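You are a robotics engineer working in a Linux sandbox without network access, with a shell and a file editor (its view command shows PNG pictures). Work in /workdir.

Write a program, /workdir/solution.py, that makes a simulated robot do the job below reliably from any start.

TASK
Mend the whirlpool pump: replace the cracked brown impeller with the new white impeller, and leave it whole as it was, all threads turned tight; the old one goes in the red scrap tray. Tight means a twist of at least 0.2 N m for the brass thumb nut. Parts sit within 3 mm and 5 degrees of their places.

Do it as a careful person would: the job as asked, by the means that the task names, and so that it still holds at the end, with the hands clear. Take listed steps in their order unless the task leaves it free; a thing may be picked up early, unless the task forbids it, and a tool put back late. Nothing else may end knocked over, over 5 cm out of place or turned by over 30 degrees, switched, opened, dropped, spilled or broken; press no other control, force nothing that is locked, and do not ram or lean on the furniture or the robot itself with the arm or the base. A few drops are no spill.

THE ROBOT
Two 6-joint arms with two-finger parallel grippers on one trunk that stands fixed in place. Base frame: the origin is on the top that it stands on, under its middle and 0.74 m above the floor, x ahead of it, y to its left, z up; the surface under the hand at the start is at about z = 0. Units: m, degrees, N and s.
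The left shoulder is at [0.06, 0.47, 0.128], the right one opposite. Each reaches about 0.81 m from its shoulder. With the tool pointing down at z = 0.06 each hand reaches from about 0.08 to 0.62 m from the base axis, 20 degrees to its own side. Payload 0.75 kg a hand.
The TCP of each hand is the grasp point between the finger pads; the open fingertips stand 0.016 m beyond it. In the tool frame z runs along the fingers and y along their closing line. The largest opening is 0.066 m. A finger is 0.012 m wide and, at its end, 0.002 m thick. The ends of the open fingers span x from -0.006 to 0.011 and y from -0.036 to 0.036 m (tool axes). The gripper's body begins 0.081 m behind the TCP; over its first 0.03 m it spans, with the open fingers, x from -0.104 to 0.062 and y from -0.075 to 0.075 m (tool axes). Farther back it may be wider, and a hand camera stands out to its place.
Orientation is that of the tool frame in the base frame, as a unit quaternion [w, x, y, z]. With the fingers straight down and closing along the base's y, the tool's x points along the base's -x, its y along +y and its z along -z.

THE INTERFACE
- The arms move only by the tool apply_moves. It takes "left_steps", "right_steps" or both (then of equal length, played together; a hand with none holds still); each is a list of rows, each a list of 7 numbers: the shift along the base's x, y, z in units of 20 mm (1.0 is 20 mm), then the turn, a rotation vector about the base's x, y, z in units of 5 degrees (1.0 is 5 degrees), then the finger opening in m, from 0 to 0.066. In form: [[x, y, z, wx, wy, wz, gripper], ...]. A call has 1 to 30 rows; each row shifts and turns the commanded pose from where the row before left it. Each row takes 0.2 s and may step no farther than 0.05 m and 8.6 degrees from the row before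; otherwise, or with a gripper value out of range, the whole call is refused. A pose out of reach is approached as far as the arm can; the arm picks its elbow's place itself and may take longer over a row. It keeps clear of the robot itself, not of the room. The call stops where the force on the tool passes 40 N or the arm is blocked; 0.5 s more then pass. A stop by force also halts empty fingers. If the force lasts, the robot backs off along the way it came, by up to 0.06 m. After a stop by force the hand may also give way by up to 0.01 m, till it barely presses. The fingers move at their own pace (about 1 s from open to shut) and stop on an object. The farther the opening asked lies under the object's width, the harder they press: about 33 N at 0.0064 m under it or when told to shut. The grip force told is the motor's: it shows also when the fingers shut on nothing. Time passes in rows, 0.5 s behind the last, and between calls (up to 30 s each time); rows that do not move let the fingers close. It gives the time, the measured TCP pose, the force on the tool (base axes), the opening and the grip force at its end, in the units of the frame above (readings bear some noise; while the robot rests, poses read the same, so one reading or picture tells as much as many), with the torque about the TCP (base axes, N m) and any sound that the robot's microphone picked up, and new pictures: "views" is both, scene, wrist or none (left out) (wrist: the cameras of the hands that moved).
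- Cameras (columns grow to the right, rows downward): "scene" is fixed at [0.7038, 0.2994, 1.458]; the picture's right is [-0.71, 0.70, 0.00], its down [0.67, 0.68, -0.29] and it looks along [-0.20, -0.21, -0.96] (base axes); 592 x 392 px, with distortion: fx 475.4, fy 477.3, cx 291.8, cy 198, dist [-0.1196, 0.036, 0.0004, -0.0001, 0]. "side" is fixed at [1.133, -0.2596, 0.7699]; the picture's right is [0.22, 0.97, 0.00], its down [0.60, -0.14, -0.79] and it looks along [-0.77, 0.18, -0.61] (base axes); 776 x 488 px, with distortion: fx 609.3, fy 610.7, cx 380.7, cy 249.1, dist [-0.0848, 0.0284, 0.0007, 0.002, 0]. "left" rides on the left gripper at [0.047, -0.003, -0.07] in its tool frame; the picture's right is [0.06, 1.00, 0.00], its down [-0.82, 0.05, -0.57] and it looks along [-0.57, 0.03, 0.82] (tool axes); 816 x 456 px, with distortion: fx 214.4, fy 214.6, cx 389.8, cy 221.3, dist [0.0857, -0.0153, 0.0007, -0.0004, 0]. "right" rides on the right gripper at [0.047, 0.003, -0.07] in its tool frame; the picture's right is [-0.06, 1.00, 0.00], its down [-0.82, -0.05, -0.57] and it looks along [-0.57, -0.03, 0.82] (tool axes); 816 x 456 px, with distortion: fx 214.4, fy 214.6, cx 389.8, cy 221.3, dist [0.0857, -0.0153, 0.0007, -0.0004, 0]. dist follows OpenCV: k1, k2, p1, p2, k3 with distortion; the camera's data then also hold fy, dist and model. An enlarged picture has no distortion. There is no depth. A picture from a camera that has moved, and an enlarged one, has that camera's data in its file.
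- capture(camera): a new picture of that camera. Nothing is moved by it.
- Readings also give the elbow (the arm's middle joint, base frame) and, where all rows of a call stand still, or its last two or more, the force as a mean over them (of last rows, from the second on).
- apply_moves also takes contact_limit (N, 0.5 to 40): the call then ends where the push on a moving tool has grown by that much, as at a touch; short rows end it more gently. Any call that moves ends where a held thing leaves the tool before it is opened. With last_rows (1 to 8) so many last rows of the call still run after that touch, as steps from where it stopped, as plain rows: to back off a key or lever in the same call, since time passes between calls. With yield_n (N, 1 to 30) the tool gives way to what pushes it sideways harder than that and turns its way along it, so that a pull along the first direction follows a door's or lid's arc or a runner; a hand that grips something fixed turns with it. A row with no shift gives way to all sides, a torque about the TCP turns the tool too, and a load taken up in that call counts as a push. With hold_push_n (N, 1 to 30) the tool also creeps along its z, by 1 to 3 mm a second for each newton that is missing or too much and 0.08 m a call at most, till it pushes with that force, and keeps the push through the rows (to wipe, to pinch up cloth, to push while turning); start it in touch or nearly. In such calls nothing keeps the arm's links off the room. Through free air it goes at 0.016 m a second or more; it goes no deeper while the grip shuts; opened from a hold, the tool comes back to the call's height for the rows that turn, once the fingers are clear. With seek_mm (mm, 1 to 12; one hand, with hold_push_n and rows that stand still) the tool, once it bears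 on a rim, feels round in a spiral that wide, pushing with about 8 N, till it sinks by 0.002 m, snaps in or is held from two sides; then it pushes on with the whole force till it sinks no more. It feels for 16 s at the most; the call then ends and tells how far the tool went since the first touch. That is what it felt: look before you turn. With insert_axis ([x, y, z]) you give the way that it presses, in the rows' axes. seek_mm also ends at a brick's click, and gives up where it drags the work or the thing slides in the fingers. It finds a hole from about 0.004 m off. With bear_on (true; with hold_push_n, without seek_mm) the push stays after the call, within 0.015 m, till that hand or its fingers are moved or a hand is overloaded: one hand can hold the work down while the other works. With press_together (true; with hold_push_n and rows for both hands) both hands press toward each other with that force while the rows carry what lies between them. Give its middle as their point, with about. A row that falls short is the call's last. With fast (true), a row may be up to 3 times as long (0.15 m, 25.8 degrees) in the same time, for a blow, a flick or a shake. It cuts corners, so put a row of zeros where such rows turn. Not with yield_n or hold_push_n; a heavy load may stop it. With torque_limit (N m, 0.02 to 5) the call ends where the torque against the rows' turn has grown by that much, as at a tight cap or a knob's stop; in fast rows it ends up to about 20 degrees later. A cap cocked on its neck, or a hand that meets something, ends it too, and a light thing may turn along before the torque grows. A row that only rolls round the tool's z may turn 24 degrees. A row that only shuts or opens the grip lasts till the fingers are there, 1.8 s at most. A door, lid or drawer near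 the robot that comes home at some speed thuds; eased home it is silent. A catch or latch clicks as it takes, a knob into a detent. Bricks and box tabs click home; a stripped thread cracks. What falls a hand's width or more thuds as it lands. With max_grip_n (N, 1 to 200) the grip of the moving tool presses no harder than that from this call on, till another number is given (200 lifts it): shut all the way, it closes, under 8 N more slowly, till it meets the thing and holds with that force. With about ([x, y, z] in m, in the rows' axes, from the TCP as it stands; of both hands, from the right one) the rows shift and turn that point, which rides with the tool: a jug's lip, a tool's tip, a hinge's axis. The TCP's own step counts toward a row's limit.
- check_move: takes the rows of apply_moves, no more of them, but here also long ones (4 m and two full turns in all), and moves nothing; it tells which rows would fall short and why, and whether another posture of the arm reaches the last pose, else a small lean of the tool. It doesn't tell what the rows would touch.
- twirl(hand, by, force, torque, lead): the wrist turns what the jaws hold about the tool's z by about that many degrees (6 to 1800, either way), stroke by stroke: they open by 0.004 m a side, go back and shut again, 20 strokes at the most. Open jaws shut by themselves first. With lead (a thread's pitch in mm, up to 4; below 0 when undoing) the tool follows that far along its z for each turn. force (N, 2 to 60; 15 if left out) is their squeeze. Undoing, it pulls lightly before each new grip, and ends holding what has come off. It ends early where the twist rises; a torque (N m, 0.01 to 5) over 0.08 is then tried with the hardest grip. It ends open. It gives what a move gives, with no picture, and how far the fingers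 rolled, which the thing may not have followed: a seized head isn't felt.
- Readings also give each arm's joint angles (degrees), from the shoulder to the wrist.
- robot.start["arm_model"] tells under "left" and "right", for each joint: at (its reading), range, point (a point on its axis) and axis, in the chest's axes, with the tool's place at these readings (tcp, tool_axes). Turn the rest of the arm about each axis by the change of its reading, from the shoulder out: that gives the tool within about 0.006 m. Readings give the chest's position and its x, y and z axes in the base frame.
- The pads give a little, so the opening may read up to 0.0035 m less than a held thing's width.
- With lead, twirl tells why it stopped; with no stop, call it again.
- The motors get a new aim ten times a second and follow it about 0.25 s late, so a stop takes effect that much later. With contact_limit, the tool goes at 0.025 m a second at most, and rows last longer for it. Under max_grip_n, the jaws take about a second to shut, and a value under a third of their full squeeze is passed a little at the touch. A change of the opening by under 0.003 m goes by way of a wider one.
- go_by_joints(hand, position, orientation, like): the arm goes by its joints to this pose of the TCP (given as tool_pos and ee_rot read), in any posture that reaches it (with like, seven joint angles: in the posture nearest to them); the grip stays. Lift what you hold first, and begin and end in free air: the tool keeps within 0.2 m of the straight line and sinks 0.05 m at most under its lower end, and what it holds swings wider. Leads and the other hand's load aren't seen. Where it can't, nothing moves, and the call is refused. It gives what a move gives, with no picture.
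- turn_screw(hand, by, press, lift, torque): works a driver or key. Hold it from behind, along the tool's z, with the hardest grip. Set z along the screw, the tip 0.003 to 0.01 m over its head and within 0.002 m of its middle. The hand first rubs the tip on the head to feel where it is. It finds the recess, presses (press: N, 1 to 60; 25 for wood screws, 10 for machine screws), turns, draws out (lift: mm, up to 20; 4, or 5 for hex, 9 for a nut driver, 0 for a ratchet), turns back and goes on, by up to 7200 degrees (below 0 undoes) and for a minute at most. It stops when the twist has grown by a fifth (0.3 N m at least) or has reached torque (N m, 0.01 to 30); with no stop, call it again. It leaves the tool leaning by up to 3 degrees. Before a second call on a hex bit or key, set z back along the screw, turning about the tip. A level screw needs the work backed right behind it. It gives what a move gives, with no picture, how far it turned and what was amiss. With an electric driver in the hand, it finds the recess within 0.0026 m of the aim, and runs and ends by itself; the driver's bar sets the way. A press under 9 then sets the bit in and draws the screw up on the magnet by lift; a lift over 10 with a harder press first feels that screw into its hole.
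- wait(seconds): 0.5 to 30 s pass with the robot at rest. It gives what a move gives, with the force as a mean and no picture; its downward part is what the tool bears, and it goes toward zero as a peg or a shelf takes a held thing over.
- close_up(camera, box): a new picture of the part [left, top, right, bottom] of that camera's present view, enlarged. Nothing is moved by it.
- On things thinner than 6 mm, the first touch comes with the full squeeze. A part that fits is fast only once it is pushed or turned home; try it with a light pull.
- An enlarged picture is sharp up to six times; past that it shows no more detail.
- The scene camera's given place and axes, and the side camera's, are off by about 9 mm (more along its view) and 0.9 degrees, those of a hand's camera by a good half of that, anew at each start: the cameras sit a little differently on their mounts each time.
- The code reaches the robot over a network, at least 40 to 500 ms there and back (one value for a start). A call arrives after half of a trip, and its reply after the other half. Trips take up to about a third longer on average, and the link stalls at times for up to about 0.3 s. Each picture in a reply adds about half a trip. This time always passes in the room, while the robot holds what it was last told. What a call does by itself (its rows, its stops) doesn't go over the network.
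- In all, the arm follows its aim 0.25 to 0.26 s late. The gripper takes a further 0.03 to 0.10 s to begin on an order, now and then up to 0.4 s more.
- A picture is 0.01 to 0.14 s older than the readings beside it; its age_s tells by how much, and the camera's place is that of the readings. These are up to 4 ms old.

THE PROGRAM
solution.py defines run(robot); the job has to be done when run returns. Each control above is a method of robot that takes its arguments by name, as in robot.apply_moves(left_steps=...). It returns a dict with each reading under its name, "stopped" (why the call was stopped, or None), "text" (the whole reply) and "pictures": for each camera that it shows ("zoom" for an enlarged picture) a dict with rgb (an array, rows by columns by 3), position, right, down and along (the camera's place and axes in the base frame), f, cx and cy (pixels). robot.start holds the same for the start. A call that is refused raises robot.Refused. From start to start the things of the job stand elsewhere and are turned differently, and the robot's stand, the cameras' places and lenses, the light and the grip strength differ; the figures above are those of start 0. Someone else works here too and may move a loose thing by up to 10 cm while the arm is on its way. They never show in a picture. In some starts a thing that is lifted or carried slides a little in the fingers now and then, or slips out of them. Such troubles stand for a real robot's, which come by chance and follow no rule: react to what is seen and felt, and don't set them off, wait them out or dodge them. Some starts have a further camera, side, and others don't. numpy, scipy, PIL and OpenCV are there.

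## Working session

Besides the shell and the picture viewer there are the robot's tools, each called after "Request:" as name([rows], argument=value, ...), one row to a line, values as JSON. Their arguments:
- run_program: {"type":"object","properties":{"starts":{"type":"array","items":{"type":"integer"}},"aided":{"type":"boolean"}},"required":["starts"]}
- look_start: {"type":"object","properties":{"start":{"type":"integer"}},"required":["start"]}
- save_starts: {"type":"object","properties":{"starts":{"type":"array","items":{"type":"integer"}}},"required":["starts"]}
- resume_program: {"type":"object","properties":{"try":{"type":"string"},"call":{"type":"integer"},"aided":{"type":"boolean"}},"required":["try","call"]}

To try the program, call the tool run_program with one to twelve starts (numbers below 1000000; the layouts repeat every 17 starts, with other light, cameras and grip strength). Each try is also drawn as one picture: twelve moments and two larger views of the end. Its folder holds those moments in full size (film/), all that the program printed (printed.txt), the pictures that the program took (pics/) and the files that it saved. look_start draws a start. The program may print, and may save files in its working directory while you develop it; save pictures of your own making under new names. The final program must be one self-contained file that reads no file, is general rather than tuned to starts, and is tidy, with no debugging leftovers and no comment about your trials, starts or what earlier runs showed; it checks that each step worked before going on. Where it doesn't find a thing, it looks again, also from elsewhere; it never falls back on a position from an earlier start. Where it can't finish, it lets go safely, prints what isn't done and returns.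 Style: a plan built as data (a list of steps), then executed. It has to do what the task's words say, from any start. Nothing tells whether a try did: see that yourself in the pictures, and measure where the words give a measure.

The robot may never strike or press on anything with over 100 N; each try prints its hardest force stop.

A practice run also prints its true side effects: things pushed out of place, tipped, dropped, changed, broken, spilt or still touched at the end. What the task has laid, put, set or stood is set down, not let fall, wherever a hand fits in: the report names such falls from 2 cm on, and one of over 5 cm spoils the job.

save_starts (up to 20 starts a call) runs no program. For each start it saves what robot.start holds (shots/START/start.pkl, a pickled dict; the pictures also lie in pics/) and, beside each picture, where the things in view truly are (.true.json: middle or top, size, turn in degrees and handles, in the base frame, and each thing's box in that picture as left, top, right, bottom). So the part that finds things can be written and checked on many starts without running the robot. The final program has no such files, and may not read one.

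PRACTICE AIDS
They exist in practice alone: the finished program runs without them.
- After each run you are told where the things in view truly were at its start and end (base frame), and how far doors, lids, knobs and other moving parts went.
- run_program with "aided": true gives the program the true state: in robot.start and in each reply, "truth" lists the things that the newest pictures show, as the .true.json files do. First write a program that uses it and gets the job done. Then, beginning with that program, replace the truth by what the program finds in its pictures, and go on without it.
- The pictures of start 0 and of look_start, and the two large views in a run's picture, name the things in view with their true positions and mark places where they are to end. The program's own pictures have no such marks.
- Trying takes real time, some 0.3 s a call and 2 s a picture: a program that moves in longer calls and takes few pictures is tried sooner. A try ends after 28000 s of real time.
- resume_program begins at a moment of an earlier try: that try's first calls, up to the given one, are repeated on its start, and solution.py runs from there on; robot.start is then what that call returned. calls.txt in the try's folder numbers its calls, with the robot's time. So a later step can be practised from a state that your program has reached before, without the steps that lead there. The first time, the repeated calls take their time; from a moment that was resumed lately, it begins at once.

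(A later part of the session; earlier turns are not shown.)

```bash
cd /workdir && cat src/e_room.py src/h_plan.py
```

```text
# ---------------------------------------------------------------- room for the arms

HAND_BALLS = np.array([(0, -55, -96, 22), (0, -20, -96, 22), (0, 20, -96, 22), (0, 55, -96, 22), (-76, 0, -108, 32),
                       (-40, 0, -104, 25), (40, 0, -90, 22), (0, 0, -135, 38), (0, 0, -170, 35)]) * MM
FINGER_BALLS = np.array([(2, 1, 12, 4), (1, 5, -8, 9), (0, 8, -35, 16), (0, 10, -62, 20)]) * MM
SPINS, LEANS = np.arange(-165.0, 166, 15), np.array([0.0, 10, 20, 30, 40, 45, 50])
LEAFLET_TOP = 0.265
WOBBLE = 12


def outside(first, second):
    """The distance from a corner, given the distances from its two faces."""
    return np.hypot(excess(first), excess(second)) + np.minimum(np.maximum(first, second), 0)


class Room:
    """What stands on the table, and the choice of grips, places and routes that keep clear of it."""

    def __init__(self, arms, parts):
        self.arms, self.parts = arms, parts
        self.pump = self.leaflet = self.tray = self.table = self.free = None
        self.floor = LEAFLET_TOP

    def place_pump(self, at):
        self.pump = at
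        for part in self.parts:
            if part.on_pump is not None:
                part.at = at @ part.on_pump

    def place_part(self, part, at):
        """Notes where a part was seen. One on the pump tells where that is, and a nut how high it is screwed."""
        if part.on_pump is None:
            part.at = at
            return
        shift = carry(at, UP * part.pinch) - part.middle
        if part.shape is NUT:
            height = np.clip(part.on_pump[2, 3] + shift[2], NUT_TIGHT, NUT_LOOSE + MM)
            shift[2] -= height - part.on_pump[2, 3]
            part.on_pump = shifted(part.seat, UP * (height - NUT_TIGHT))
        self.place_pump(shifted(self.pump, shift))

    def map_table(self, view, camera):
        """Notes for points all over the table how much bare wood lies round each."""
        points = grid(np.array([0.15, 0, 0]), 0.75, 0.01)
        wood, _ = view.read_off(view.tints["wood"], carry(inverse(camera), points))
        wood = cv2.morphologyEx(wood.astype(np.uint8), cv2.MORPH_CLOSE, np.ones((2, 2), np.uint8))
        self.table = points[::3, ::3].reshape(-1, 3)
        self.free = 0.01 * cv2.distanceTransform(wood, cv2.DIST_L2, 5)[::3, ::3].ravel()

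    def within_reach(self, spot):
        """Whether a hand can look down on a spot of the table."""
        reach = min(norm((spot - arm.shoulder)[:2]) for arm in self.arms)
        return 0.15 < reach < 0.72 and norm(spot[:2]) > 0.06

    def drums(self, *skipped):
        """The obstacles as upright drums: x, y, radius and top. The robot's mast and feet come first."""
        drums = [(0, 0, 0.034, 2.0), (0, 0, 0.05, 0.13), *[(*arm.shoulder[:2], 0.11, 0.12) for arm in self.arms]]
        if self.pump is not None:
            x, y, deck = self.pump[:3, 3]
            drums += [(x, y, 0.133, 0.015), (x, y, 0.093, deck - 3 * MM)]
            drums += [(*(self.pump @ stud)[:2, 3], 3 * MM, deck + STUD_TIP) for stud in STUDS]
        if self.tray is not None:
            drums += [(x, y, 0.008, 0.03) for x, y, _ in carry(self.tray, rectangle(0.074, 0.064, 0, 4))]
        for part in self.parts:
            if part.at is not None and not part.lost and part not in skipped:
                x, y, z = part.at[:3, 3]
                drums += [(x, y, part.radius, z + 0.3 * part.height), (x, y, part.width / 2, z + part.height)]
        return np.array(drums)

    def clearance(self, arm, tools, opening, part=None, laden=False):
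        """How far the arm keeps from all but the part, at each of these poses; if laden, with its load."""
        finger = FINGER_BALLS + [0, opening / 2, 0, 0]
        balls = [HAND_BALLS, finger, finger * [1, -1, 1, 1]]
        if laden:
            rim = carry(arm.grasp, circle(arm.load.radius - 0.01, 0.01, 8))
            balls.append(np.column_stack([rim, np.full(8, 0.01)]))
        balls = np.vstack(balls)
        hand = tools[..., None, :3, 3] + balls[:, :3] @ np.swapaxes(tools[..., :3, :3], -1, -2)
        elbow, wrist, _ = arm.skeleton(tools)
        links = [wrist + (elbow - wrist) * k for k in np.linspace(0, 1, 11)]
        links += [elbow + (arm.shoulder - elbow) * k for k in (0.1, 0.2, 0.3, 0.4)]
        centres = np.concatenate([hand, np.stack(links, -2)], -2)
        drums = self.drums(part, arm.load)
        gaps = outside(lengths(centres[..., None, :2] - drums[:, :2]) - drums[:, 2], centres[..., 2:] - drums[:, 3])
        gaps = gaps.min(-1)
        if self.leaflet is not None:
            x, y, z = np.moveaxis(carry(inverse(self.leaflet), centres), -1, 0)
            front, back = -0.89 * (y + 0.0965) + 0.455 * z, 0.977 * (y - 0.0965) + 0.212 * z
            across = np.where(z > LEAFLET_TOP, np.hypot(y - 0.039, z - LEAFLET_TOP), np.maximum(front, back))
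            gaps = np.minimum(gaps, outside(np.abs(x) - 0.21, across) - 0.01)
        gaps = gaps - np.concatenate([balls[:, 3], np.full(len(links), 0.028)])
        return np.minimum(gaps.min(-1), (hand[..., 2] - balls[:, 3]).min(-1) - self.floor)

    def costs(self, arm, tools, opening, rise=0.0, part=None, extra=0.0):
        """What it costs to work at these poses and rise from them; infinite where that can't be done."""
        ends = np.stack([tools, shifted(tools, UP * rise)])
        costs = extra + arm.strain(ends).max(0) + tilt_of(-tools) / 10
        order = np.argsort(costs)
        judged, costs[order[300:]] = order[:300], np.inf
        gaps = self.clearance(arm, ends[:, judged], opening, part).min(0)
        costs[judged] += np.where(gaps > 0, 100 * excess(0.025 - gaps), np.inf)
        return costs

    def spots(self, part, lying=False):
        """The poses on the free table at which a part can be laid aside, and what speaks against each.

        A nut that can't be stood up at once is laid with its head toward a shoulder, from where it can be.
        """
        drums = self.drums(part)
        taken = (lengths(self.table[:, None, :2] - drums[:, :2]) - drums[:, 2]).min(1)
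        spare = np.minimum(self.free, taken) - part.radius - 0.03 * lying
        points, spare = self.table[spare > 0.025], spare[spare > 0.025]
        extra = 5 * lengths((points - self.pump[:3, 3])[:, :2]) + 40 * excess(0.08 - spare)
        if lying:
            goals = np.array([[upright(point, bearing(point - arm.shoulder)) @ LYING for arm in self.arms]
                              for point in points])
        else:
            turned = np.array([upright((0, 0, 0), yaw) for yaw in range(0, 360, 30)])
            goals = shifted(np.tile(turned, (len(points), 1, 1, 1)), points[:, None])
        return goals.reshape(-1, 4, 4), np.repeat(extra, goals.shape[1])

    def seats(self, part):
        """The poses in which a part sits in its place on the pump, and what speaks against each."""
        goals = [self.pump @ part.seat @ upright((0, 0, 0), yaw) for yaw in range(0, 360, part.period or 15)]
        return np.array(goals), np.zeros(len(goals))

    def in_tray(self):
        """The poses in which an impeller lies about in the middle of the red tray, and what speaks against each."""
        spots = grid(UP * 4 * MM, 0.012, 0.012).reshape(-1, 3)
        goals = [self.tray @ upright(spot, yaw) for spot in spots for yaw in range(0, 360, 20)]
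        return np.array(goals), np.repeat(150 * lengths(spots[:, :2]), 18)

    def best_goal(self, arm, part, grasp, goals):
        """The cost and the pose of the goal that an arm serves best with a part in this grasp.

        On the pump, the hand camera has to see enough of it: it must not look back, and better not outward.
        """
        poses, extra = goals
        if not len(poses):
            return np.inf, None
        tools = poses @ inverse(grasp)
        if poses[0, 2, 3] > DECK / 2:
            _, yaws, leans = grip_of(tools)
            outward = np.sum(heading(yaws) * (poses - self.pump)[:, :3, 3], 1) / norm(STUDS[0][:3, 3])
            extra = np.where(leans < -12, np.inf, extra + 3 * excess(outward) ** 2)
        costs = self.costs(arm, tools, part.opening, part.rise, part, extra)
        return costs.min(), poses[costs.argmin()]

    def best_grip(self, part, goals, at_work):
        """The arm with which a part is best taken up to reach one of the goals, and its tool's facing, or None.

        A facing is the tool's pose for a grip at the origin.
        """
        options, axis, tilted = [], part.at[:3, 2], tilt_of(part.at) > 15
        planned = replace(part, at=shifted(part.at, UP * excess(0.013 - part.middle[2])))
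        for arm in self.arms:
            yaws = np.append(bearing(part.middle - arm.shoulder) + SPINS, [bearing(axis), bearing(-axis)] * int(tilted))
            facings = grip_pose(np.zeros(3), yaws[:, None], np.arange(-50.0, 56, 5) if tilted else LEANS).reshape(-1, 4, 4)
            askew = np.abs(facings[:, :3, 1] @ axis)
            costs = self.costs(arm, shifted(facings, planned.middle), part.opening, part.rise, part,
                               np.where(askew < 0.45, 15 * askew * tilted, np.inf) + 0.7 * (arm is not at_work))
            options += [(cost, arm, facing) for cost, facing in zip(costs, facings) if np.isfinite(cost)]
        lowest, best = np.inf, None
        for cost, arm, facing in sorted(options, key=lambda option: option[0]):
            if cost < lowest:
                cost += self.best_goal(arm, part, part.grasp(shifted(facing, part.middle)), goals)[0]
                if cost < lowest:
                    lowest, best = cost, (arm, facing)
        return best

    def stance(self, nut):
        """The arm, its tool's facing and the range of rolls from that with which a nut is turned in the least time.

        Where the hand has to lean to reach the nut, it wobbles as it rolls, and that limits the range.
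        """
        options, point, rolls = [], carry(self.pump @ nut.seat, UP * (nut.pinch + 3 * MM)), np.arange(-160.0, 161, 5)
        for arm, lean in product(self.arms, np.arange(0, 31, 2.5)):
            facing = grip_pose(np.zeros(3), bearing(point - arm.shoulder), lean)
            tools = shifted(rolled(facing, rolls), point)
            wobble = np.abs(angle_between(tools[:, :3, 1], UP) - 90)
            costs = self.costs(arm, tools, STROKE_GAP, 0.03, nut, np.where(wobble < WOBBLE, lean / 2, np.inf))
            for count in range(7, len(rolls) + 1):
                means = np.lib.stride_tricks.sliding_window_view(costs, count).mean(1)
                first = means.argmin()
                seconds = 2400 * 4.0 / (5 * count - 5) + 7 * means[first]
                options.append((seconds, arm, facing, rolls[first], rolls[first + count - 1]))
        cost, *stance = min(options, key=lambda option: option[0])
        if not np.isfinite(cost):
            raise Trouble(f"no arm has room to turn {nut.name}")
        return stance

    def vantage(self, arms, point, places):
        """The best arm and pose among those that bring a point to one of these places in the tool's frame."""
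        options = []
        for arm in arms:
            tools = grip_pose(np.zeros(3), (bearing(point - arm.shoulder) + SPINS)[:, None], LEANS).reshape(-1, 4, 4)
            tools[:, :3, 3] = point
            tools = np.concatenate([tools @ pose(-np.array(place)) for place in places])
            costs = self.costs(arm, tools, OPEN)
            options.append((costs.min(), arm, tools[costs.argmin()]))
        cost, arm, tool = min(options, key=lambda option: option[0])
        if not np.isfinite(cost):
            raise Trouble("no arm has room to look there")
        return arm, tool

    def route(self, arm, goal):
        """Poses that lead from the arm's aim to a goal: up, round the shoulder, and down again."""
        def polar(tool):
            point, yaw, lean = grip_of(tool)
            span = point - arm.shoulder
            return np.array([norm(span[:2]), bearing(span), point[2], wrap(yaw - bearing(span)), lean])

        def poses(states):
            radius, waist, height, spin, lean = np.moveaxis(states, -1, 0)
            points = arm.shoulder * [1, 1, 0] + radius[..., None] * heading(waist) + height[..., None] * UP
            return arm.in_reach(grip_pose(points, waist + spin, lean))

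        def via(end, radius, height, spin, lean):
            return [min(end[0], radius), end[1], max(end[2], height), end[3] * spin, max(end[4], lean)]

        start, end = polar(arm.as_true(arm.aim)), polar(goal)
        corners = np.array([[start, via(start, *choice), via(end, *choice), end] for choice in product(
            (1.0, 0.42, 0.34, 0.26), np.arange(0.15, 0.44, 0.035), (1, 0), (-90, 15, 35))])
        legs = np.diff(corners, axis=1)
        rows = np.max([np.hypot(np.hypot(legs[..., 0], legs[..., 2]), np.radians(legs[..., 1]) * corners[:, 1:, 0]) / 0.028,
                       np.hypot(np.abs(legs[..., 1] + legs[..., 3]), legs[..., 4]) / 8], 0)
        tools = poses(corners[:, :3, None] + legs[:, :, None] * np.linspace(0, 1, 13)[:, None])
        gaps = self.clearance(arm, shifted(tools, -0.012 * UP), arm.opening, laden=arm.load is not None)
        ends = min(gaps[0, 0, 0], gaps[0, -1, -1], 0.0)
        blocked = (gaps < ends - 0.004) | (np.isinf(arm.strain(tools)) & np.isfinite(arm.strain(tools[0, 0, 0])))
        costs = np.sum((rows + 1) * (1 + 8 * np.mean(excess(1 - gaps / 0.04) ** 2, 2) + 1000 * blocked.mean(2)), 1)
        best = costs.argmin()
        if blocked[best].sum() > 2:
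            raise Trouble(f"the {arm.side} arm finds no free way")
        route = []
        for corner, leg, count in zip(corners[best], legs[best], np.ceil(rows[best]).astype(int)):
            if count:
                route += list(poses(corner + leg * np.minimum(np.arange(1, count + 2) / count, 1)[:, None]))
        return route[:-1] + [goal]


# ---------------------------------------------------------------- the plan

PLAN = [
    ("find the things on the table", Job.survey),
    ("look the pump over", Job.overlook),
    ("map the table", Job.survey),
    *[(f"unscrew {nut} and lay it aside", Job.lay_aside, nut) for nut in NUTS],
    ("lift the cover off and lay it aside", Job.lay_aside, LID),
    ("pull the brown impeller off and put it in the red tray", Job.scrap, OLD),
    ("push the white impeller onto the shaft", Job.fit_impeller, NEW),
    ("put the cover back", Job.fit_cover, LID),
    *[(f"screw {nut} on tight", Job.screw_on, nut) for nut in NUTS],
    ("take the hands away", Job.withdraw),
]
ATTEMPTS = 6


def attempt(job, action, *arguments):
    """Takes one action; tells whether it worked, and prints why if it didn't."""
    try:
        action(job, *arguments)
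    except (Trouble, job.robot.Refused) as trouble:
        print(f"  {trouble}")
        return False
    return True


def run(robot):
    job = Job(robot)
    for number, (title, action, *arguments) in enumerate(PLAN):
        print(title)
        for _ in range(ATTEMPTS):
            if attempt(job, action, *arguments):
                break
            attempt(job, Job.recover)
        else:
            attempt(job, Job.give_up)
            print("Not done:", "; ".join(step[0] for step in PLAN[number:]))
            return
    print("The pump is mended.")
```

```bash
cd /workdir && cat src/f_eyes.py
```

```text
# ---------------------------------------------------------------- finding and measuring

OVERHEAD = (0.005, 0, 0.17)


class Bench:
    """The robot at its table: it brings the arms where they are needed and keeps track of where things are."""

    def __init__(self, robot):
        self.robot, self.parts = robot, pump_parts()
        self.arms = [Arm(robot, side) for side in ("left", "right")]
        self.room = Room(self.arms, list(self.parts.values()))
        self.arm, self.pump_measured, self.scene = None, False, None

    def go(self, arm, goal):
        """Brings an arm to a pose through free air, after the other one has made way."""
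        if arm is not self.arm:
            self.park()
            self.arm = arm
        arm.follow(self.room.route(arm, goal))

    def park(self):
        if self.arm:
            self.go(self.arm, self.arm.parking)
            self.arm = None

    def withdraw(self):
        for arm in sorted(self.arms, key=lambda arm: arm is not self.arm):
            if norm((arm.aim - arm.parking)[:3, 3]) > 0.02:
                self.go(arm, arm.parking)
        self.arm = None

    def prepare(self, arm):
        """Calibrates an arm's camera over bare wood before that arm first handles something."""
        points = self.room.table[np.argsort(-self.room.free)]
        points = points[np.abs(lengths(points - arm.shoulder) - 0.44) < 0.14]
        for point in points[:30:10]:
            if not arm.calibrated:
                arm.opening = 0.045
                self.go(*self.room.vantage([arm], point, [(-0.04, 0, 0.117)]))
                arm.calibrate()
        if not arm.calibrated:
            raise Trouble(f"the {arm.side} camera doesn't show its fingertips clearly")

    def survey(self):
        """Finds everything in the scene camera's picture, which the pump sets right once a hand has measured it."""
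        self.withdraw()
        room, new = self.room, self.parts[NEW]
        view = View(self.robot.capture(camera="scene")["pictures"]["scene"])
        camera, middle = view.pose, np.array([0.25, 0, 0])
        _, pump = search_pattern(view, camera, self.pump_colours(), middle + UP * DECK, 0.6, 0.015, [0])
        if not self.pump_measured:
            room.place_pump(pump)
        elif norm((room.pump - pump)[:2, 3]) < 0.07:
            camera, room.floor = shifted(camera, (room.pump - pump)[:3, 3] * [1, 1, 0]), 0.0
        else:
            self.pump_measured = False
            raise Trouble("the scene camera shows the pump elsewhere than the hand camera did")
        room.map_table(view, camera)
        _, room.leaflet = search_pattern(view, camera, LEAFLET_COLOURS, middle, 0.6, 0.025, np.arange(0, 360, 12))
        _, room.tray = search_pattern(view, camera, TRAY_COLOURS, middle, 0.6, 0.02, np.arange(0, 180, 20))
        if all(part.on_pump is not None for part in self.parts.values() if part is not new):
            score, new.at = search_pattern(view, camera, IMPELLER_COLOURS, middle, 0.6, 0.01, [0])
            new.lost, self.scene = score < 0.88, (view, camera)

    def pump_colours(self):
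        return PUMP_COLOURS if self.parts[LID].on_pump is not None else PUMP_COLOURS[:-1]

    def pump_shape(self):
        """The pump with what is on it just now."""
        closed = self.parts[LID].on_pump is not None
        shape = list(FLANGE if closed else RIM)
        for part in self.parts.values():
            if part.on_pump is not None and not (closed and part.shape is IMPELLER):
                shape += moved(part.shape, part.on_pump)
        return shape + [body for stud in STUDS for body in moved(STUD, stud)]

    def overlook(self):
        """Finds the pump and its turn from high above."""
        room = self.room
        arm, tool = room.vantage(self.arms, room.pump[:3, 3], [(0, 0, 0.2)])
        self.go(arm, tool)
        views, shape = arm.look(), self.pump_shape()
        _, at = search_pattern(views[0], arm.camera, self.pump_colours(), room.pump[:3, 3], 0.15, 0.015, [0])
        guesses = [shifted(at, (at - arm.camera)[:3, 3] * k) for k in (-0.06, -0.03, 0, 0.03, 0.06)]
        at, _ = arm.find(views, [body for body in shape if norm(body.middle[:2]) < MM], guesses, 0.02, (12, 12, 12, 4, 4, 4))
        views = arm.look(at[:3, 3], 0.11)[::-1]
        guesses = [at @ upright((0, 0, 0), yaw) for yaw in range(0, 360, 5)]
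        at, _ = arm.find(views, [body for body in shape if norm(body.middle[:2]) > MM], guesses, 0.004, (3, 3, 3, 2, 2, 4))
        at, share = arm.fit(views, shape, at, (6, 6, 6, 3, 3, 3))
        if share < 0.5:
            raise Trouble("the pump can't be made out")
        room.place_pump(arm.level(at))
        self.pump_measured = True

    def see_load(self, arm, views):
        """Measures how the held part sits in the fingers, where it may have slid or swung, and masks it."""
        part = arm.load
        at, share = arm.fit(views, part.shape, arm.tool @ arm.grasp, part.slack(3, 3))
        if share < 0.62:
            guesses = [arm.tool @ pose([0, 0, PADS + slide], turn([0, swing, 0])) @ pose([0, 0, -PADS]) @ arm.grasp
                       for swing in range(-30, 31, 10) for slide in (-4 * MM, 0, 4 * MM, 8 * MM)]
            at, share = max((at, share), arm.find(views, part.shape, guesses, 0.008, part.slack(3, 5)),
                            key=lambda found: found[1])
        if share > 0.4:
            arm.grasp = inverse(arm.tool) @ at
        arm.mask(views, part.shape, arm.tool @ arm.grasp)

    def see_pump(self, arm, part=None, span=0.0):
        """Measures the pump anew from close by. Gives the pose in its frame of a part that is held or on it."""
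        room = self.room
        views = arm.look(part.at[:3, 3] + UP * 0.01 if part and part.shape is NUT and not span else None)
        if arm.load:
            self.see_load(arm, views)
        if arm.load and arm.load.name == LID:
            return self.glimpse_pump(arm, views)
        if span:
            guesses = [room.pump @ upright(UP * z * MM, yaw) for z in (-12, -4, 4, 12) for yaw in (-5, 0, 5)]
            at, share = arm.find(views, self.pump_shape(), guesses, span, (8, 8, 8, 3, 3, 3))
        else:
            at, share = arm.fit(views, self.pump_shape(), room.pump, (4, 4, 2, 1.5, 1.5, 1.5))
        if share < 0.5:
            if span:
                self.pump_measured = False
                raise Trouble("the pump is not where it was")
            return self.see_pump(arm, part, 0.03)
        seen = arm.load and inverse(at) @ arm.tool @ arm.grasp
        if part and part is not arm.load:
            guesses = [shifted(at @ part.on_pump, UP * z * MM) for z in range(-6, 7, 2)]
            seen, share = arm.find(views, part.shape, guesses, 0.002, part.slack(3, 2))
            seen = inverse(at) @ seen
        room.place_pump(arm.level(at))
        if arm.load:
            arm.load.at = arm.tool @ arm.grasp
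        if share < 0.5:
            part.on_pump, part.lost = None, True
            raise Trouble(f"{part.name} is not in its place on the pump")
        if part and part.on_pump is not None and part.shape is NUT:
            room.place_part(part, shifted(part.at, UP * (seen - part.on_pump)[2, 3]))
        return seen

    def glimpse_pump(self, arm, views):
        """Like see_pump with the cover in the hand, which hides all but some of the flange, at best."""
        at, share = arm.fit(views, FLANGE, self.room.pump, (2.5, 2.5, 2, 0.2, 0.2, 0.2))
        if share > 0.35:
            self.room.place_pump(at)
        arm.load.at = arm.tool @ arm.grasp
        return inverse(self.room.pump) @ arm.load.at

    def mask_others(self, arm, views, part):
        for other in self.parts.values():
            if other is not part and other.at is not None and not other.lost:
                if other.shape is NUT or other.on_pump is None:
                    arm.mask(views, other.shape, other.at)

    def see_part(self, arm, part, span=0.0):
        """Measures a part anew where it should be."""
        views = arm.look(part.middle if part.shape is NUT else None, 0.03 + span)
        self.mask_others(arm, views, part)
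        if span:
            yaws = range(-30, 30, 10) if part.period == 60 else (-6, 0, 6) if part.period else (0,)
            heights, slack = ((-12, -4, 4, 12), (8, 6)) if span > 0.015 else ((-5, 0, 5), (6, 3))
            guesses = [shifted(part.at, UP * z * MM) @ upright((0, 0, 0), yaw) for z in heights for yaw in yaws]
            at, share = arm.find(views, part.shape, guesses, span, part.slack(*slack), 6)
        else:
            at, share = arm.fit(views, part.shape, part.at, part.slack(3, 2))
        if share > 0.57:
            self.room.place_part(part, at)
        elif not span:
            self.see_part(arm, part, 0.02)
        elif part.on_pump is not None:
            self.see_pump(arm, part, 0.03)
        else:
            part.lost = True
            raise Trouble(f"{part.name} is not where it should be")

    def see_tray(self, arm, spot):
        """Looks for the red tray round a spot, past the brown impeller; tells whether it is there."""
        old, room = self.parts[OLD], self.room
        self.go(*room.vantage([arm], spot, [(0.02, side, 0.18) for side in (-0.13, 0.13)] if arm.load else [OVERHEAD]))
        views = arm.look()
        if arm.load:
            self.see_load(arm, views)
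        else:
            arm.mask(views, old.shape, old.at)
        score, at = search_pattern(views[0], arm.camera, TRAY_COLOURS, spot, 0.12, 0.015, np.arange(0, 180, 15))
        if score > 0.8:
            room.tray = at
        return score > 0.8

    # ---- looking for what is lost

    def changes(self):
        """The places on the table at which the scene camera shows something new that no known part explains."""
        self.withdraw()
        before, camera = self.scene
        now = View(self.robot.capture(camera="scene")["pictures"]["scene"])
        for part in self.parts.values():
            if part.at is not None and not part.lost:
                now.hide(carry(inverse(camera) @ part.at, circle(part.radius + 0.01, part.height / 2)))
        points = carry(camera, now.rays(now.changed_spots(before)))
        eye = camera[:3, 3]
        return eye + (points - eye) * (eye[2] / (eye[2] - points[:, 2:]))

    def hiding_places(self, last):
        """Where to look for a thing: where it last was, where the scene has changed, and then all round."""
        yield last
        spots = self.changes()
        yield from sorted(spots[:5], key=lambda spot: norm(spot - last))
        spots = grid(last, 0.4, 0.13).reshape(-1, 3)
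        yield from sorted(spots, key=lambda spot: norm(spot - last))[1:]

    def inspect(self, part, spot):
        """Looks from above for a part in any pose round a spot, on the table or the pump; tells whether it is there."""
        room = self.room
        on_deck = norm((spot - room.pump[:3, 3])[:2]) < 0.12
        level = spot + UP * (room.pump[2, 3] + 0.012 if on_deck else 0)
        arm, tool = room.vantage(self.arms, level, [OVERHEAD])
        self.prepare(arm)
        arm.opening = OPEN
        self.go(arm, tool)
        views = arm.look()
        self.mask_others(arm, views, part)
        guesses = [shifted(rest, level + UP * z * MM) for rest in part.rests() for z in ((-10, 6) if on_deck else (0,))]
        at, share = arm.find(views, part.shape, guesses, 0.075, part.slack(10, 12), 20)
        if share > 0.5:
            views = arm.look(carry(at, UP * part.height / 2), part.radius + 0.02)
            self.mask_others(arm, views, part)
            at, share = arm.find(views[::-1], part.shape, [at], 0.003, part.slack(8, 10))
        if share < 0.62 or (part.shape is IMPELLER and self.looks_pale(arm, views[0], at) != (part.name == NEW)):
            return False
        part.at, part.lost, part.on_pump = at, False, None
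        seen = inverse(room.pump @ part.seat) @ at
        if part.shape is NUT and norm(seen[:2, 3]) < 0.007 and -0.008 < seen[2, 3] < 0.014 and tilt_of(seen) < 8:
            part.on_pump = shifted(part.seat, UP * (NUT_LOOSE - NUT_TIGHT))
            room.place_pump(room.pump)
        return True

    @staticmethod
    def looks_pale(arm, view, at):
        pale, seen = view.read_off(view.tints["pale"], carry(inverse(arm.camera) @ at, grid(UP * 0.003, 0.024, 0.004)))
        return pale.sum() > 0.2 * seen.sum()

    def locate(self, part):
        """Finds a part that is not where it should be."""
        spots = self.hiding_places(part.at[:3, 3] * [1, 1, 0])
        for spot in islice(filter(self.room.within_reach, spots), 16):
            if self.inspect(part, spot):
                return
        raise Trouble(f"{part.name} is nowhere to be seen")
```

```bash
cd /workdir && cat src/g_job.py
```

```text
# ---------------------------------------------------------------- handling

TIGHT, TIGHT_ENOUGH = 0.36, 0.27
FEELING = [(0, 0, 0), (0, 0, 1), (0, 0, -1), (1, 0, 0), (-1, 0, 0), (0, 1, 0), (0, -1, 0), (0, 0, 2), (0, 0, -2),
           (2, 0, 0), (-2, 0, 0)]


class Strokes:
    """The turning of a nut by a hand that only rolls its wrist, to and fro between two angles.

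    The nut is run along its thread with a light grip, which slips rather than forces anything. The full grip is
    used only for a few degrees, at the roll at which a leaning hand sits square on the nut.
    """

    def __init__(self, arm, first, last):
        self.arm, self.start, self.first, self.last = arm, arm.aim, first, last
        self.way, self.idle = np.sign(last - first), [0.05]
        self.square = np.clip(0, min(first, last) + 15, max(first, last) - 15) - 15 * self.way

    def sweep(self, start, end, pace=23.0):
        count = int(np.ceil(abs(end - start) / pace))
        return rolled(self.start, np.linspace(start, end, count + 1) - self.first)

    def check_grip(self):
        if self.arm.width < 0.018:
            raise Trouble("the fingers have no nut between them")

    def spin(self, press=0.0):
        """Turns the nut about once round, pressing down by so much; gives the degrees."""
        span = abs(self.last - self.first)
        count = int(np.ceil(300 / span))
        for _ in range(count):
            self.arm.send([SHUT, *shifted(self.sweep(self.first, self.last), -UP * press)], LIGHT_GRIP)
            self.check_grip()
            self.idle.append(self.arm.torque)
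            self.arm.send([STROKE_GAP, *self.sweep(self.last, self.first)])
        return count * span

    def loosen(self):
        end = self.square + 30 * self.way
        self.arm.send([*self.sweep(self.first, self.square), SHUT, *self.sweep(self.square, end, 6)])
        self.check_grip()
        self.arm.send([STROKE_GAP, *self.sweep(end, self.first)])

    def draw_tight(self):
        """Turns on in small steps while the torque grows; gives how much it has grown."""
        arm, idle = self.arm, np.clip(np.median(self.idle), 0, 0.1)
        arm.send([*self.sweep(self.first, self.square), SHUT])
        self.check_grip()
        for angle in np.arange(2, 31, 2):
            roll = self.square + angle * self.way
            arm.send(self.sweep(roll, roll))
            torque = arm.torque - idle
            if torque > TIGHT or (angle >= 6 and torque < 0.1):
                break
        arm.send([STROKE_GAP, *self.sweep(roll, self.first)])
        return torque


class Job(Bench):
    """The steps of the repair. Each can be taken up again from wherever a trouble has left it."""

    def approach(self, arm, part, facing):
        """Brings the open hand over a part and measures it; tells whether it is about where it was thought to be."""
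        self.prepare(arm)
        planned, arm.opening = part.at, part.opening
        self.go(arm, shifted(facing, part.middle + UP * part.rise))
        if part.on_pump is not None:
            self.see_pump(arm, part, 0.03)
        else:
            self.see_part(arm, part, 0.03)
            if not arm.levelled and tilt_of(part.at) < 10:
                part.at = arm.level(part.at)
        return norm((part.at - planned)[:2, 3]) < 0.025

    def hover(self, arm, part, facing):
        """Holds the fingertips just above a part, exactly over it."""
        for _ in range(4):
            arm.settle(shifted(facing, part.middle + UP * (part.rise - 0.018)))
            self.see_part(arm, part)
            if norm((grip_of(arm.tool)[0] - part.middle)[:2]) < 1.5 * MM:
                return

    def straddle(self, arm, part, facing):
        """Sets the open fingers round a part, coming straight down."""
        for _ in range(3):
            self.hover(arm, part, facing)
            arm.rise((part.middle - grip_of(arm.tool)[0])[2])
            self.see_part(arm, part)
            if norm((grip_of(arm.tool)[0] - part.middle)[:2]) < 3 * MM:
                return
            arm.rise(part.rise)
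        raise Trouble(f"the fingers do not get round {part.name}")

    def ways_aside(self, part):
        """The sets of goals at which a part may be laid aside, the better first."""
        yield self.room.spots(part)
        if part.shape is NUT:
            yield self.room.spots(part, lying=True)

    def choose_grip(self, part, goals):
        """The arm and facing to take a part with: for one of the goals if possible, else to lay it better."""
        if part.lost:
            self.locate(part)
        for choice in chain([goals], self.ways_aside(part)):
            grip = self.room.best_grip(part, choice, self.arm)
            if grip:
                return grip
        part.lost = part.on_pump is None
        raise Trouble(f"no arm can take {part.name}")

    def preview(self, arm, cover, facing, goals):
        """Measures the pump from the pose in which the hand will bring the cover, and then see little of it."""
        grasp = cover.grasp(shifted(facing, cover.middle))
        cost, goal = self.room.best_goal(arm, cover, grasp, goals)
        if np.isfinite(cost) and goal[2, 3] > DECK / 2:
            self.prepare(arm)
            arm.opening, tool = cover.opening, shifted(goal, UP * 0.04) @ inverse(grasp)
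            self.go(arm, tool)
            arm.settle(tool, tries=1)
            self.see_pump(arm, span=0.03)

    def pick(self, part, goals):
        """Takes up a part, if possible in a grip that suits one of the goals."""
        for _ in range(3):
            arm, facing = self.choose_grip(part, goals)
            if part.name == LID:
                self.preview(arm, part, facing, goals)
            if self.approach(arm, part, facing):
                break
        self.straddle(arm, part, facing)
        arm.send([SHUT])
        if abs(arm.width - part.width) > 0.005:
            raise Trouble(f"the fingers did not close on {part.name}")
        gripped, mounted, part.on_pump = arm.aim, part.on_pump, None
        arm.load, arm.grasp = part, part.grasp(arm.tool)
        if mounted is not None:
            rest = NUT_LOOSE if part.shape is NUT else part.seat[2, 3]
            if not arm.pull(0.009, 24) or self.see_pump(arm, part)[2, 3] < rest + 2.5 * MM:
                arm.send(between(arm.aim, gripped, 0.01))
                part.on_pump, part.thread = mounted, 500
                self.let_go(arm)
                raise Trouble(f"{part.name} does not come off")
        arm.rise(part.rise - (0.015 if mounted is not None else 0))

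    def let_go(self, arm):
        """Takes the load off the hand, opens it and draws it up."""
        part, arm.load = arm.load, None
        arm.send([pose(arm.leading(arm.tool)[:3, 3], arm.aim[:3, :3]), part.opening])
        arm.rise(part.rise)

    def put_down(self, part, goals):
        """Sets the held part down at the best of the goals and sees that it is there."""
        arm = self.arm
        cost, goal = self.room.best_goal(arm, part, arm.grasp, goals)
        if not np.isfinite(cost):
            raise Trouble(f"there is no room to put {part.name} down")
        self.go(arm, shifted(goal, UP * part.rise) @ inverse(arm.grasp))
        self.see_load(arm, arm.look())
        arm.follow(between(arm.as_true(arm.aim), shifted(goal, UP * 0.008) @ inverse(arm.grasp), 0.012))
        arm.note_lag()
        if not arm.press(0.033, 4, 3 * MM):
            raise Trouble(f"nothing bears {part.name}")
        self.let_go(arm)
        self.see_part(arm, part, 0.012)

    def can_bring(self, arm, goals):
        return np.isfinite(self.room.best_goal(arm, arm.load, arm.grasp, goals)[0])

    def set_aside(self, arm):
        """Sets the held part down on the table."""
        for goals in self.ways_aside(arm.load):
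            if self.can_bring(arm, goals):
                return self.put_down(arm.load, goals)
        raise Trouble(f"there is no room to put {arm.load.name} aside")

    def fetch(self, part, goals):
        """Gets a part into a hand so that it can reach one of the goals; by way of the table if need be."""
        for _ in range(8):
            arm = self.arm
            if not arm or arm.load is not part:
                self.pick(part, goals)
                continue
            self.see_load(arm, arm.look())
            if self.can_bring(arm, goals):
                return
            self.set_aside(arm)
        raise Trouble(f"{part.name} can't be brought where it belongs")

    def align(self, part, place, tolerance):
        """Holds the part in the hand at a pose of the pump's frame."""
        arm = self.arm
        for _ in range(4):
            arm.settle(self.room.pump @ place @ inverse(arm.grasp), tolerance, 4)
            miss = (self.see_pump(arm, part) - place)[:3, 3]
            if norm(miss[:2]) < tolerance and abs(miss[2]) < 3 * MM:
                return

    def slip_on(self, part, tip, rest, force, play):
        """Lowers a part over its studs or its shaft, from their tip to where it rests, and leaves it there.

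        Where it meets the tip instead, it feels round in steps of the play that it has.
        """
        room = self.room
        self.fetch(part, room.seats(part))
        arm = self.arm
        _, goal = room.best_goal(arm, part, arm.grasp, room.seats(part))
        seat = shifted(inverse(room.pump) @ goal, -UP * part.seat[2, 3])
        self.go(arm, room.pump @ shifted(seat, UP * (tip + 0.03)) @ inverse(arm.grasp))
        self.see_pump(arm, part, 0.03)
        for ahead, left, round_about in FEELING:
            yaw = grip_of(inverse(room.pump) @ arm.tool)[1]
            place = shifted(seat, play * (ahead * heading(yaw) + left * heading(yaw + 90)) + UP * (tip + 0.006))
            self.align(part, place @ upright((0, 0, 0), round_about * play / MM), play / 2)
            arm.press(tip - rest + 0.022, force)
            height = self.see_pump(arm, part)[2, 3]
            if height < tip - 0.003 and height > rest + 0.002:
                arm.press(height - rest + 0.005, force / 2)
                height = self.see_pump(arm, part)[2, 3]
            if height < rest + 0.004:
                part.on_pump = shifted(seat, UP * rest)
                self.let_go(arm)
                return
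            arm.rise(tip - height + 0.03)
        raise Trouble(f"{part.name} does not go on")

    def check_seat(self, part):
        """Sees that a part sits in its place on the pump."""
        seen = inverse(part.on_pump) @ self.see_pump(self.arm, part)
        if norm(seen[:3, 3]) > 2.2 * MM or tilt_of(seen) > 3.5 or abs(yaw_of(seen)) > 4:
            part.on_pump = part.on_pump @ seen
            raise Trouble(f"{part.name} does not sit right")

    def set_round(self, nut, way):
        """Sets the open fingers round a nut, ready to turn it counterclockwise (1) or clockwise (-1)."""
        for _ in range(3):
            arm, facing, *rolls = self.room.stance(nut)
            first, last = rolls[::way]
            facing, = rolled(facing, [first])
            if self.approach(arm, nut, facing):
                break
        self.straddle(arm, nut, facing)
        return Strokes(arm, first, last)

    def recentre(self, nut, strokes):
        """Measures how high a nut is screwed, and brings the hand back to its middle."""
        self.see_part(strokes.arm, nut, 0.006)
        miss = grip_of(strokes.arm.tool)[0] - nut.middle
        strokes.start = shifted(strokes.start, -np.clip(miss * [0.7, 0.7, 0.5], -3 * MM, 3 * MM))
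        strokes.arm.send([strokes.start])
        return nut.on_pump[2, 3]

    def unscrew(self, nut):
        strokes = self.set_round(nut, 1)
        height = nut.on_pump[2, 3]
        for count in range(16):
            if count % 3 == 0 and height < NUT_LOOSE - 4 * MM:
                strokes.loosen()
            nut.thread -= strokes.spin()
            height = self.recentre(nut, strokes)
            if height < NUT_LOOSE - 2 * MM:
                nut.thread = max(nut.thread, 360)
            if nut.thread <= 0:
                break
        self.leave(nut)

    def tighten(self, nut):
        strokes = self.set_round(nut, -1)
        height, torque = nut.on_pump[2, 3], 0.0
        for count in range(14):
            strokes.spin(3 * MM * (height > NUT_LOOSE - 1.5 * MM))
            height = self.recentre(nut, strokes)
            if height < NUT_TIGHT + MM or count > 7:
                torque = strokes.draw_tight()
                if torque > TIGHT_ENOUGH:
                    break
        self.leave(nut)
        height = self.see_pump(strokes.arm, nut, 0.008)[2, 3]
        if torque <= TIGHT_ENOUGH or height > NUT_TIGHT + 2.5 * MM:
            nut.thread = 400 + (NUT_LOOSE - height) / MM * 400
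            raise Trouble(f"{nut.name} does not screw down")

    def leave(self, nut):
        self.arm.opening = nut.opening
        self.arm.rise(nut.rise)

    # ---- the steps of the plan

    def lay_aside(self, name):
        part = self.parts[name]
        if part.on_pump is not None and part.thread > 0 and part.shape is NUT:
            self.unscrew(part)
        self.fetch(part, self.room.spots(part))
        self.put_down(part, self.room.spots(part))

    def scrap(self, name):
        part, room = self.parts[name], self.room
        self.fetch(part, room.in_tray())
        if not self.see_tray(self.arm, room.tray[:3, 3]):
            self.survey()
            self.find_tray()
        self.fetch(part, room.in_tray())
        self.put_down(part, room.in_tray())
        if (not self.see_tray(self.arm, room.tray[:3, 3]) or norm((part.at - room.tray)[:2, 3]) > 0.045
                or tilt_of(part.at) > 12):
            raise Trouble(f"{name} does not lie in the tray")

    def fit_impeller(self, name):
        part = self.parts[name]
        self.slip_on(part, SHAFT_TIP, part.seat[2, 3], 20, 1.4 * MM)
        self.check_seat(part)

    def fit_cover(self, name):
        part = self.parts[name]
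        self.slip_on(part, STUD_TIP, 0.0, 8, 1.8 * MM)
        self.check_seat(part)

    def screw_on(self, name):
        nut = self.parts[name]
        if nut.on_pump is not None and nut.thread > 0:
            self.unscrew(nut)
        if nut.on_pump is None:
            self.slip_on(nut, STUD_TIP, NUT_LOOSE, 8, 0.9 * MM)
        self.tighten(nut)

    # ---- after a trouble

    def recover(self):
        """Frees the hand from whatever it touches, and finds the pump again if that is lost."""
        arm = self.arm
        if arm:
            if not arm.load:
                arm.send([min(max(arm.width + 0.015, 0.045), OPEN)])
            arm.rise(0.045)
            if arm.load and (arm.load.name == LID or not self.pump_measured):
                self.set_aside(arm)
        if self.room.pump is not None and not self.pump_measured:
            self.survey()
            self.overlook()
            self.survey()

    def give_up(self):
        """Sets down what is still held, and takes the hands away."""
        if self.arm and self.arm.load:
            self.set_aside(self.arm)
        self.withdraw()
```

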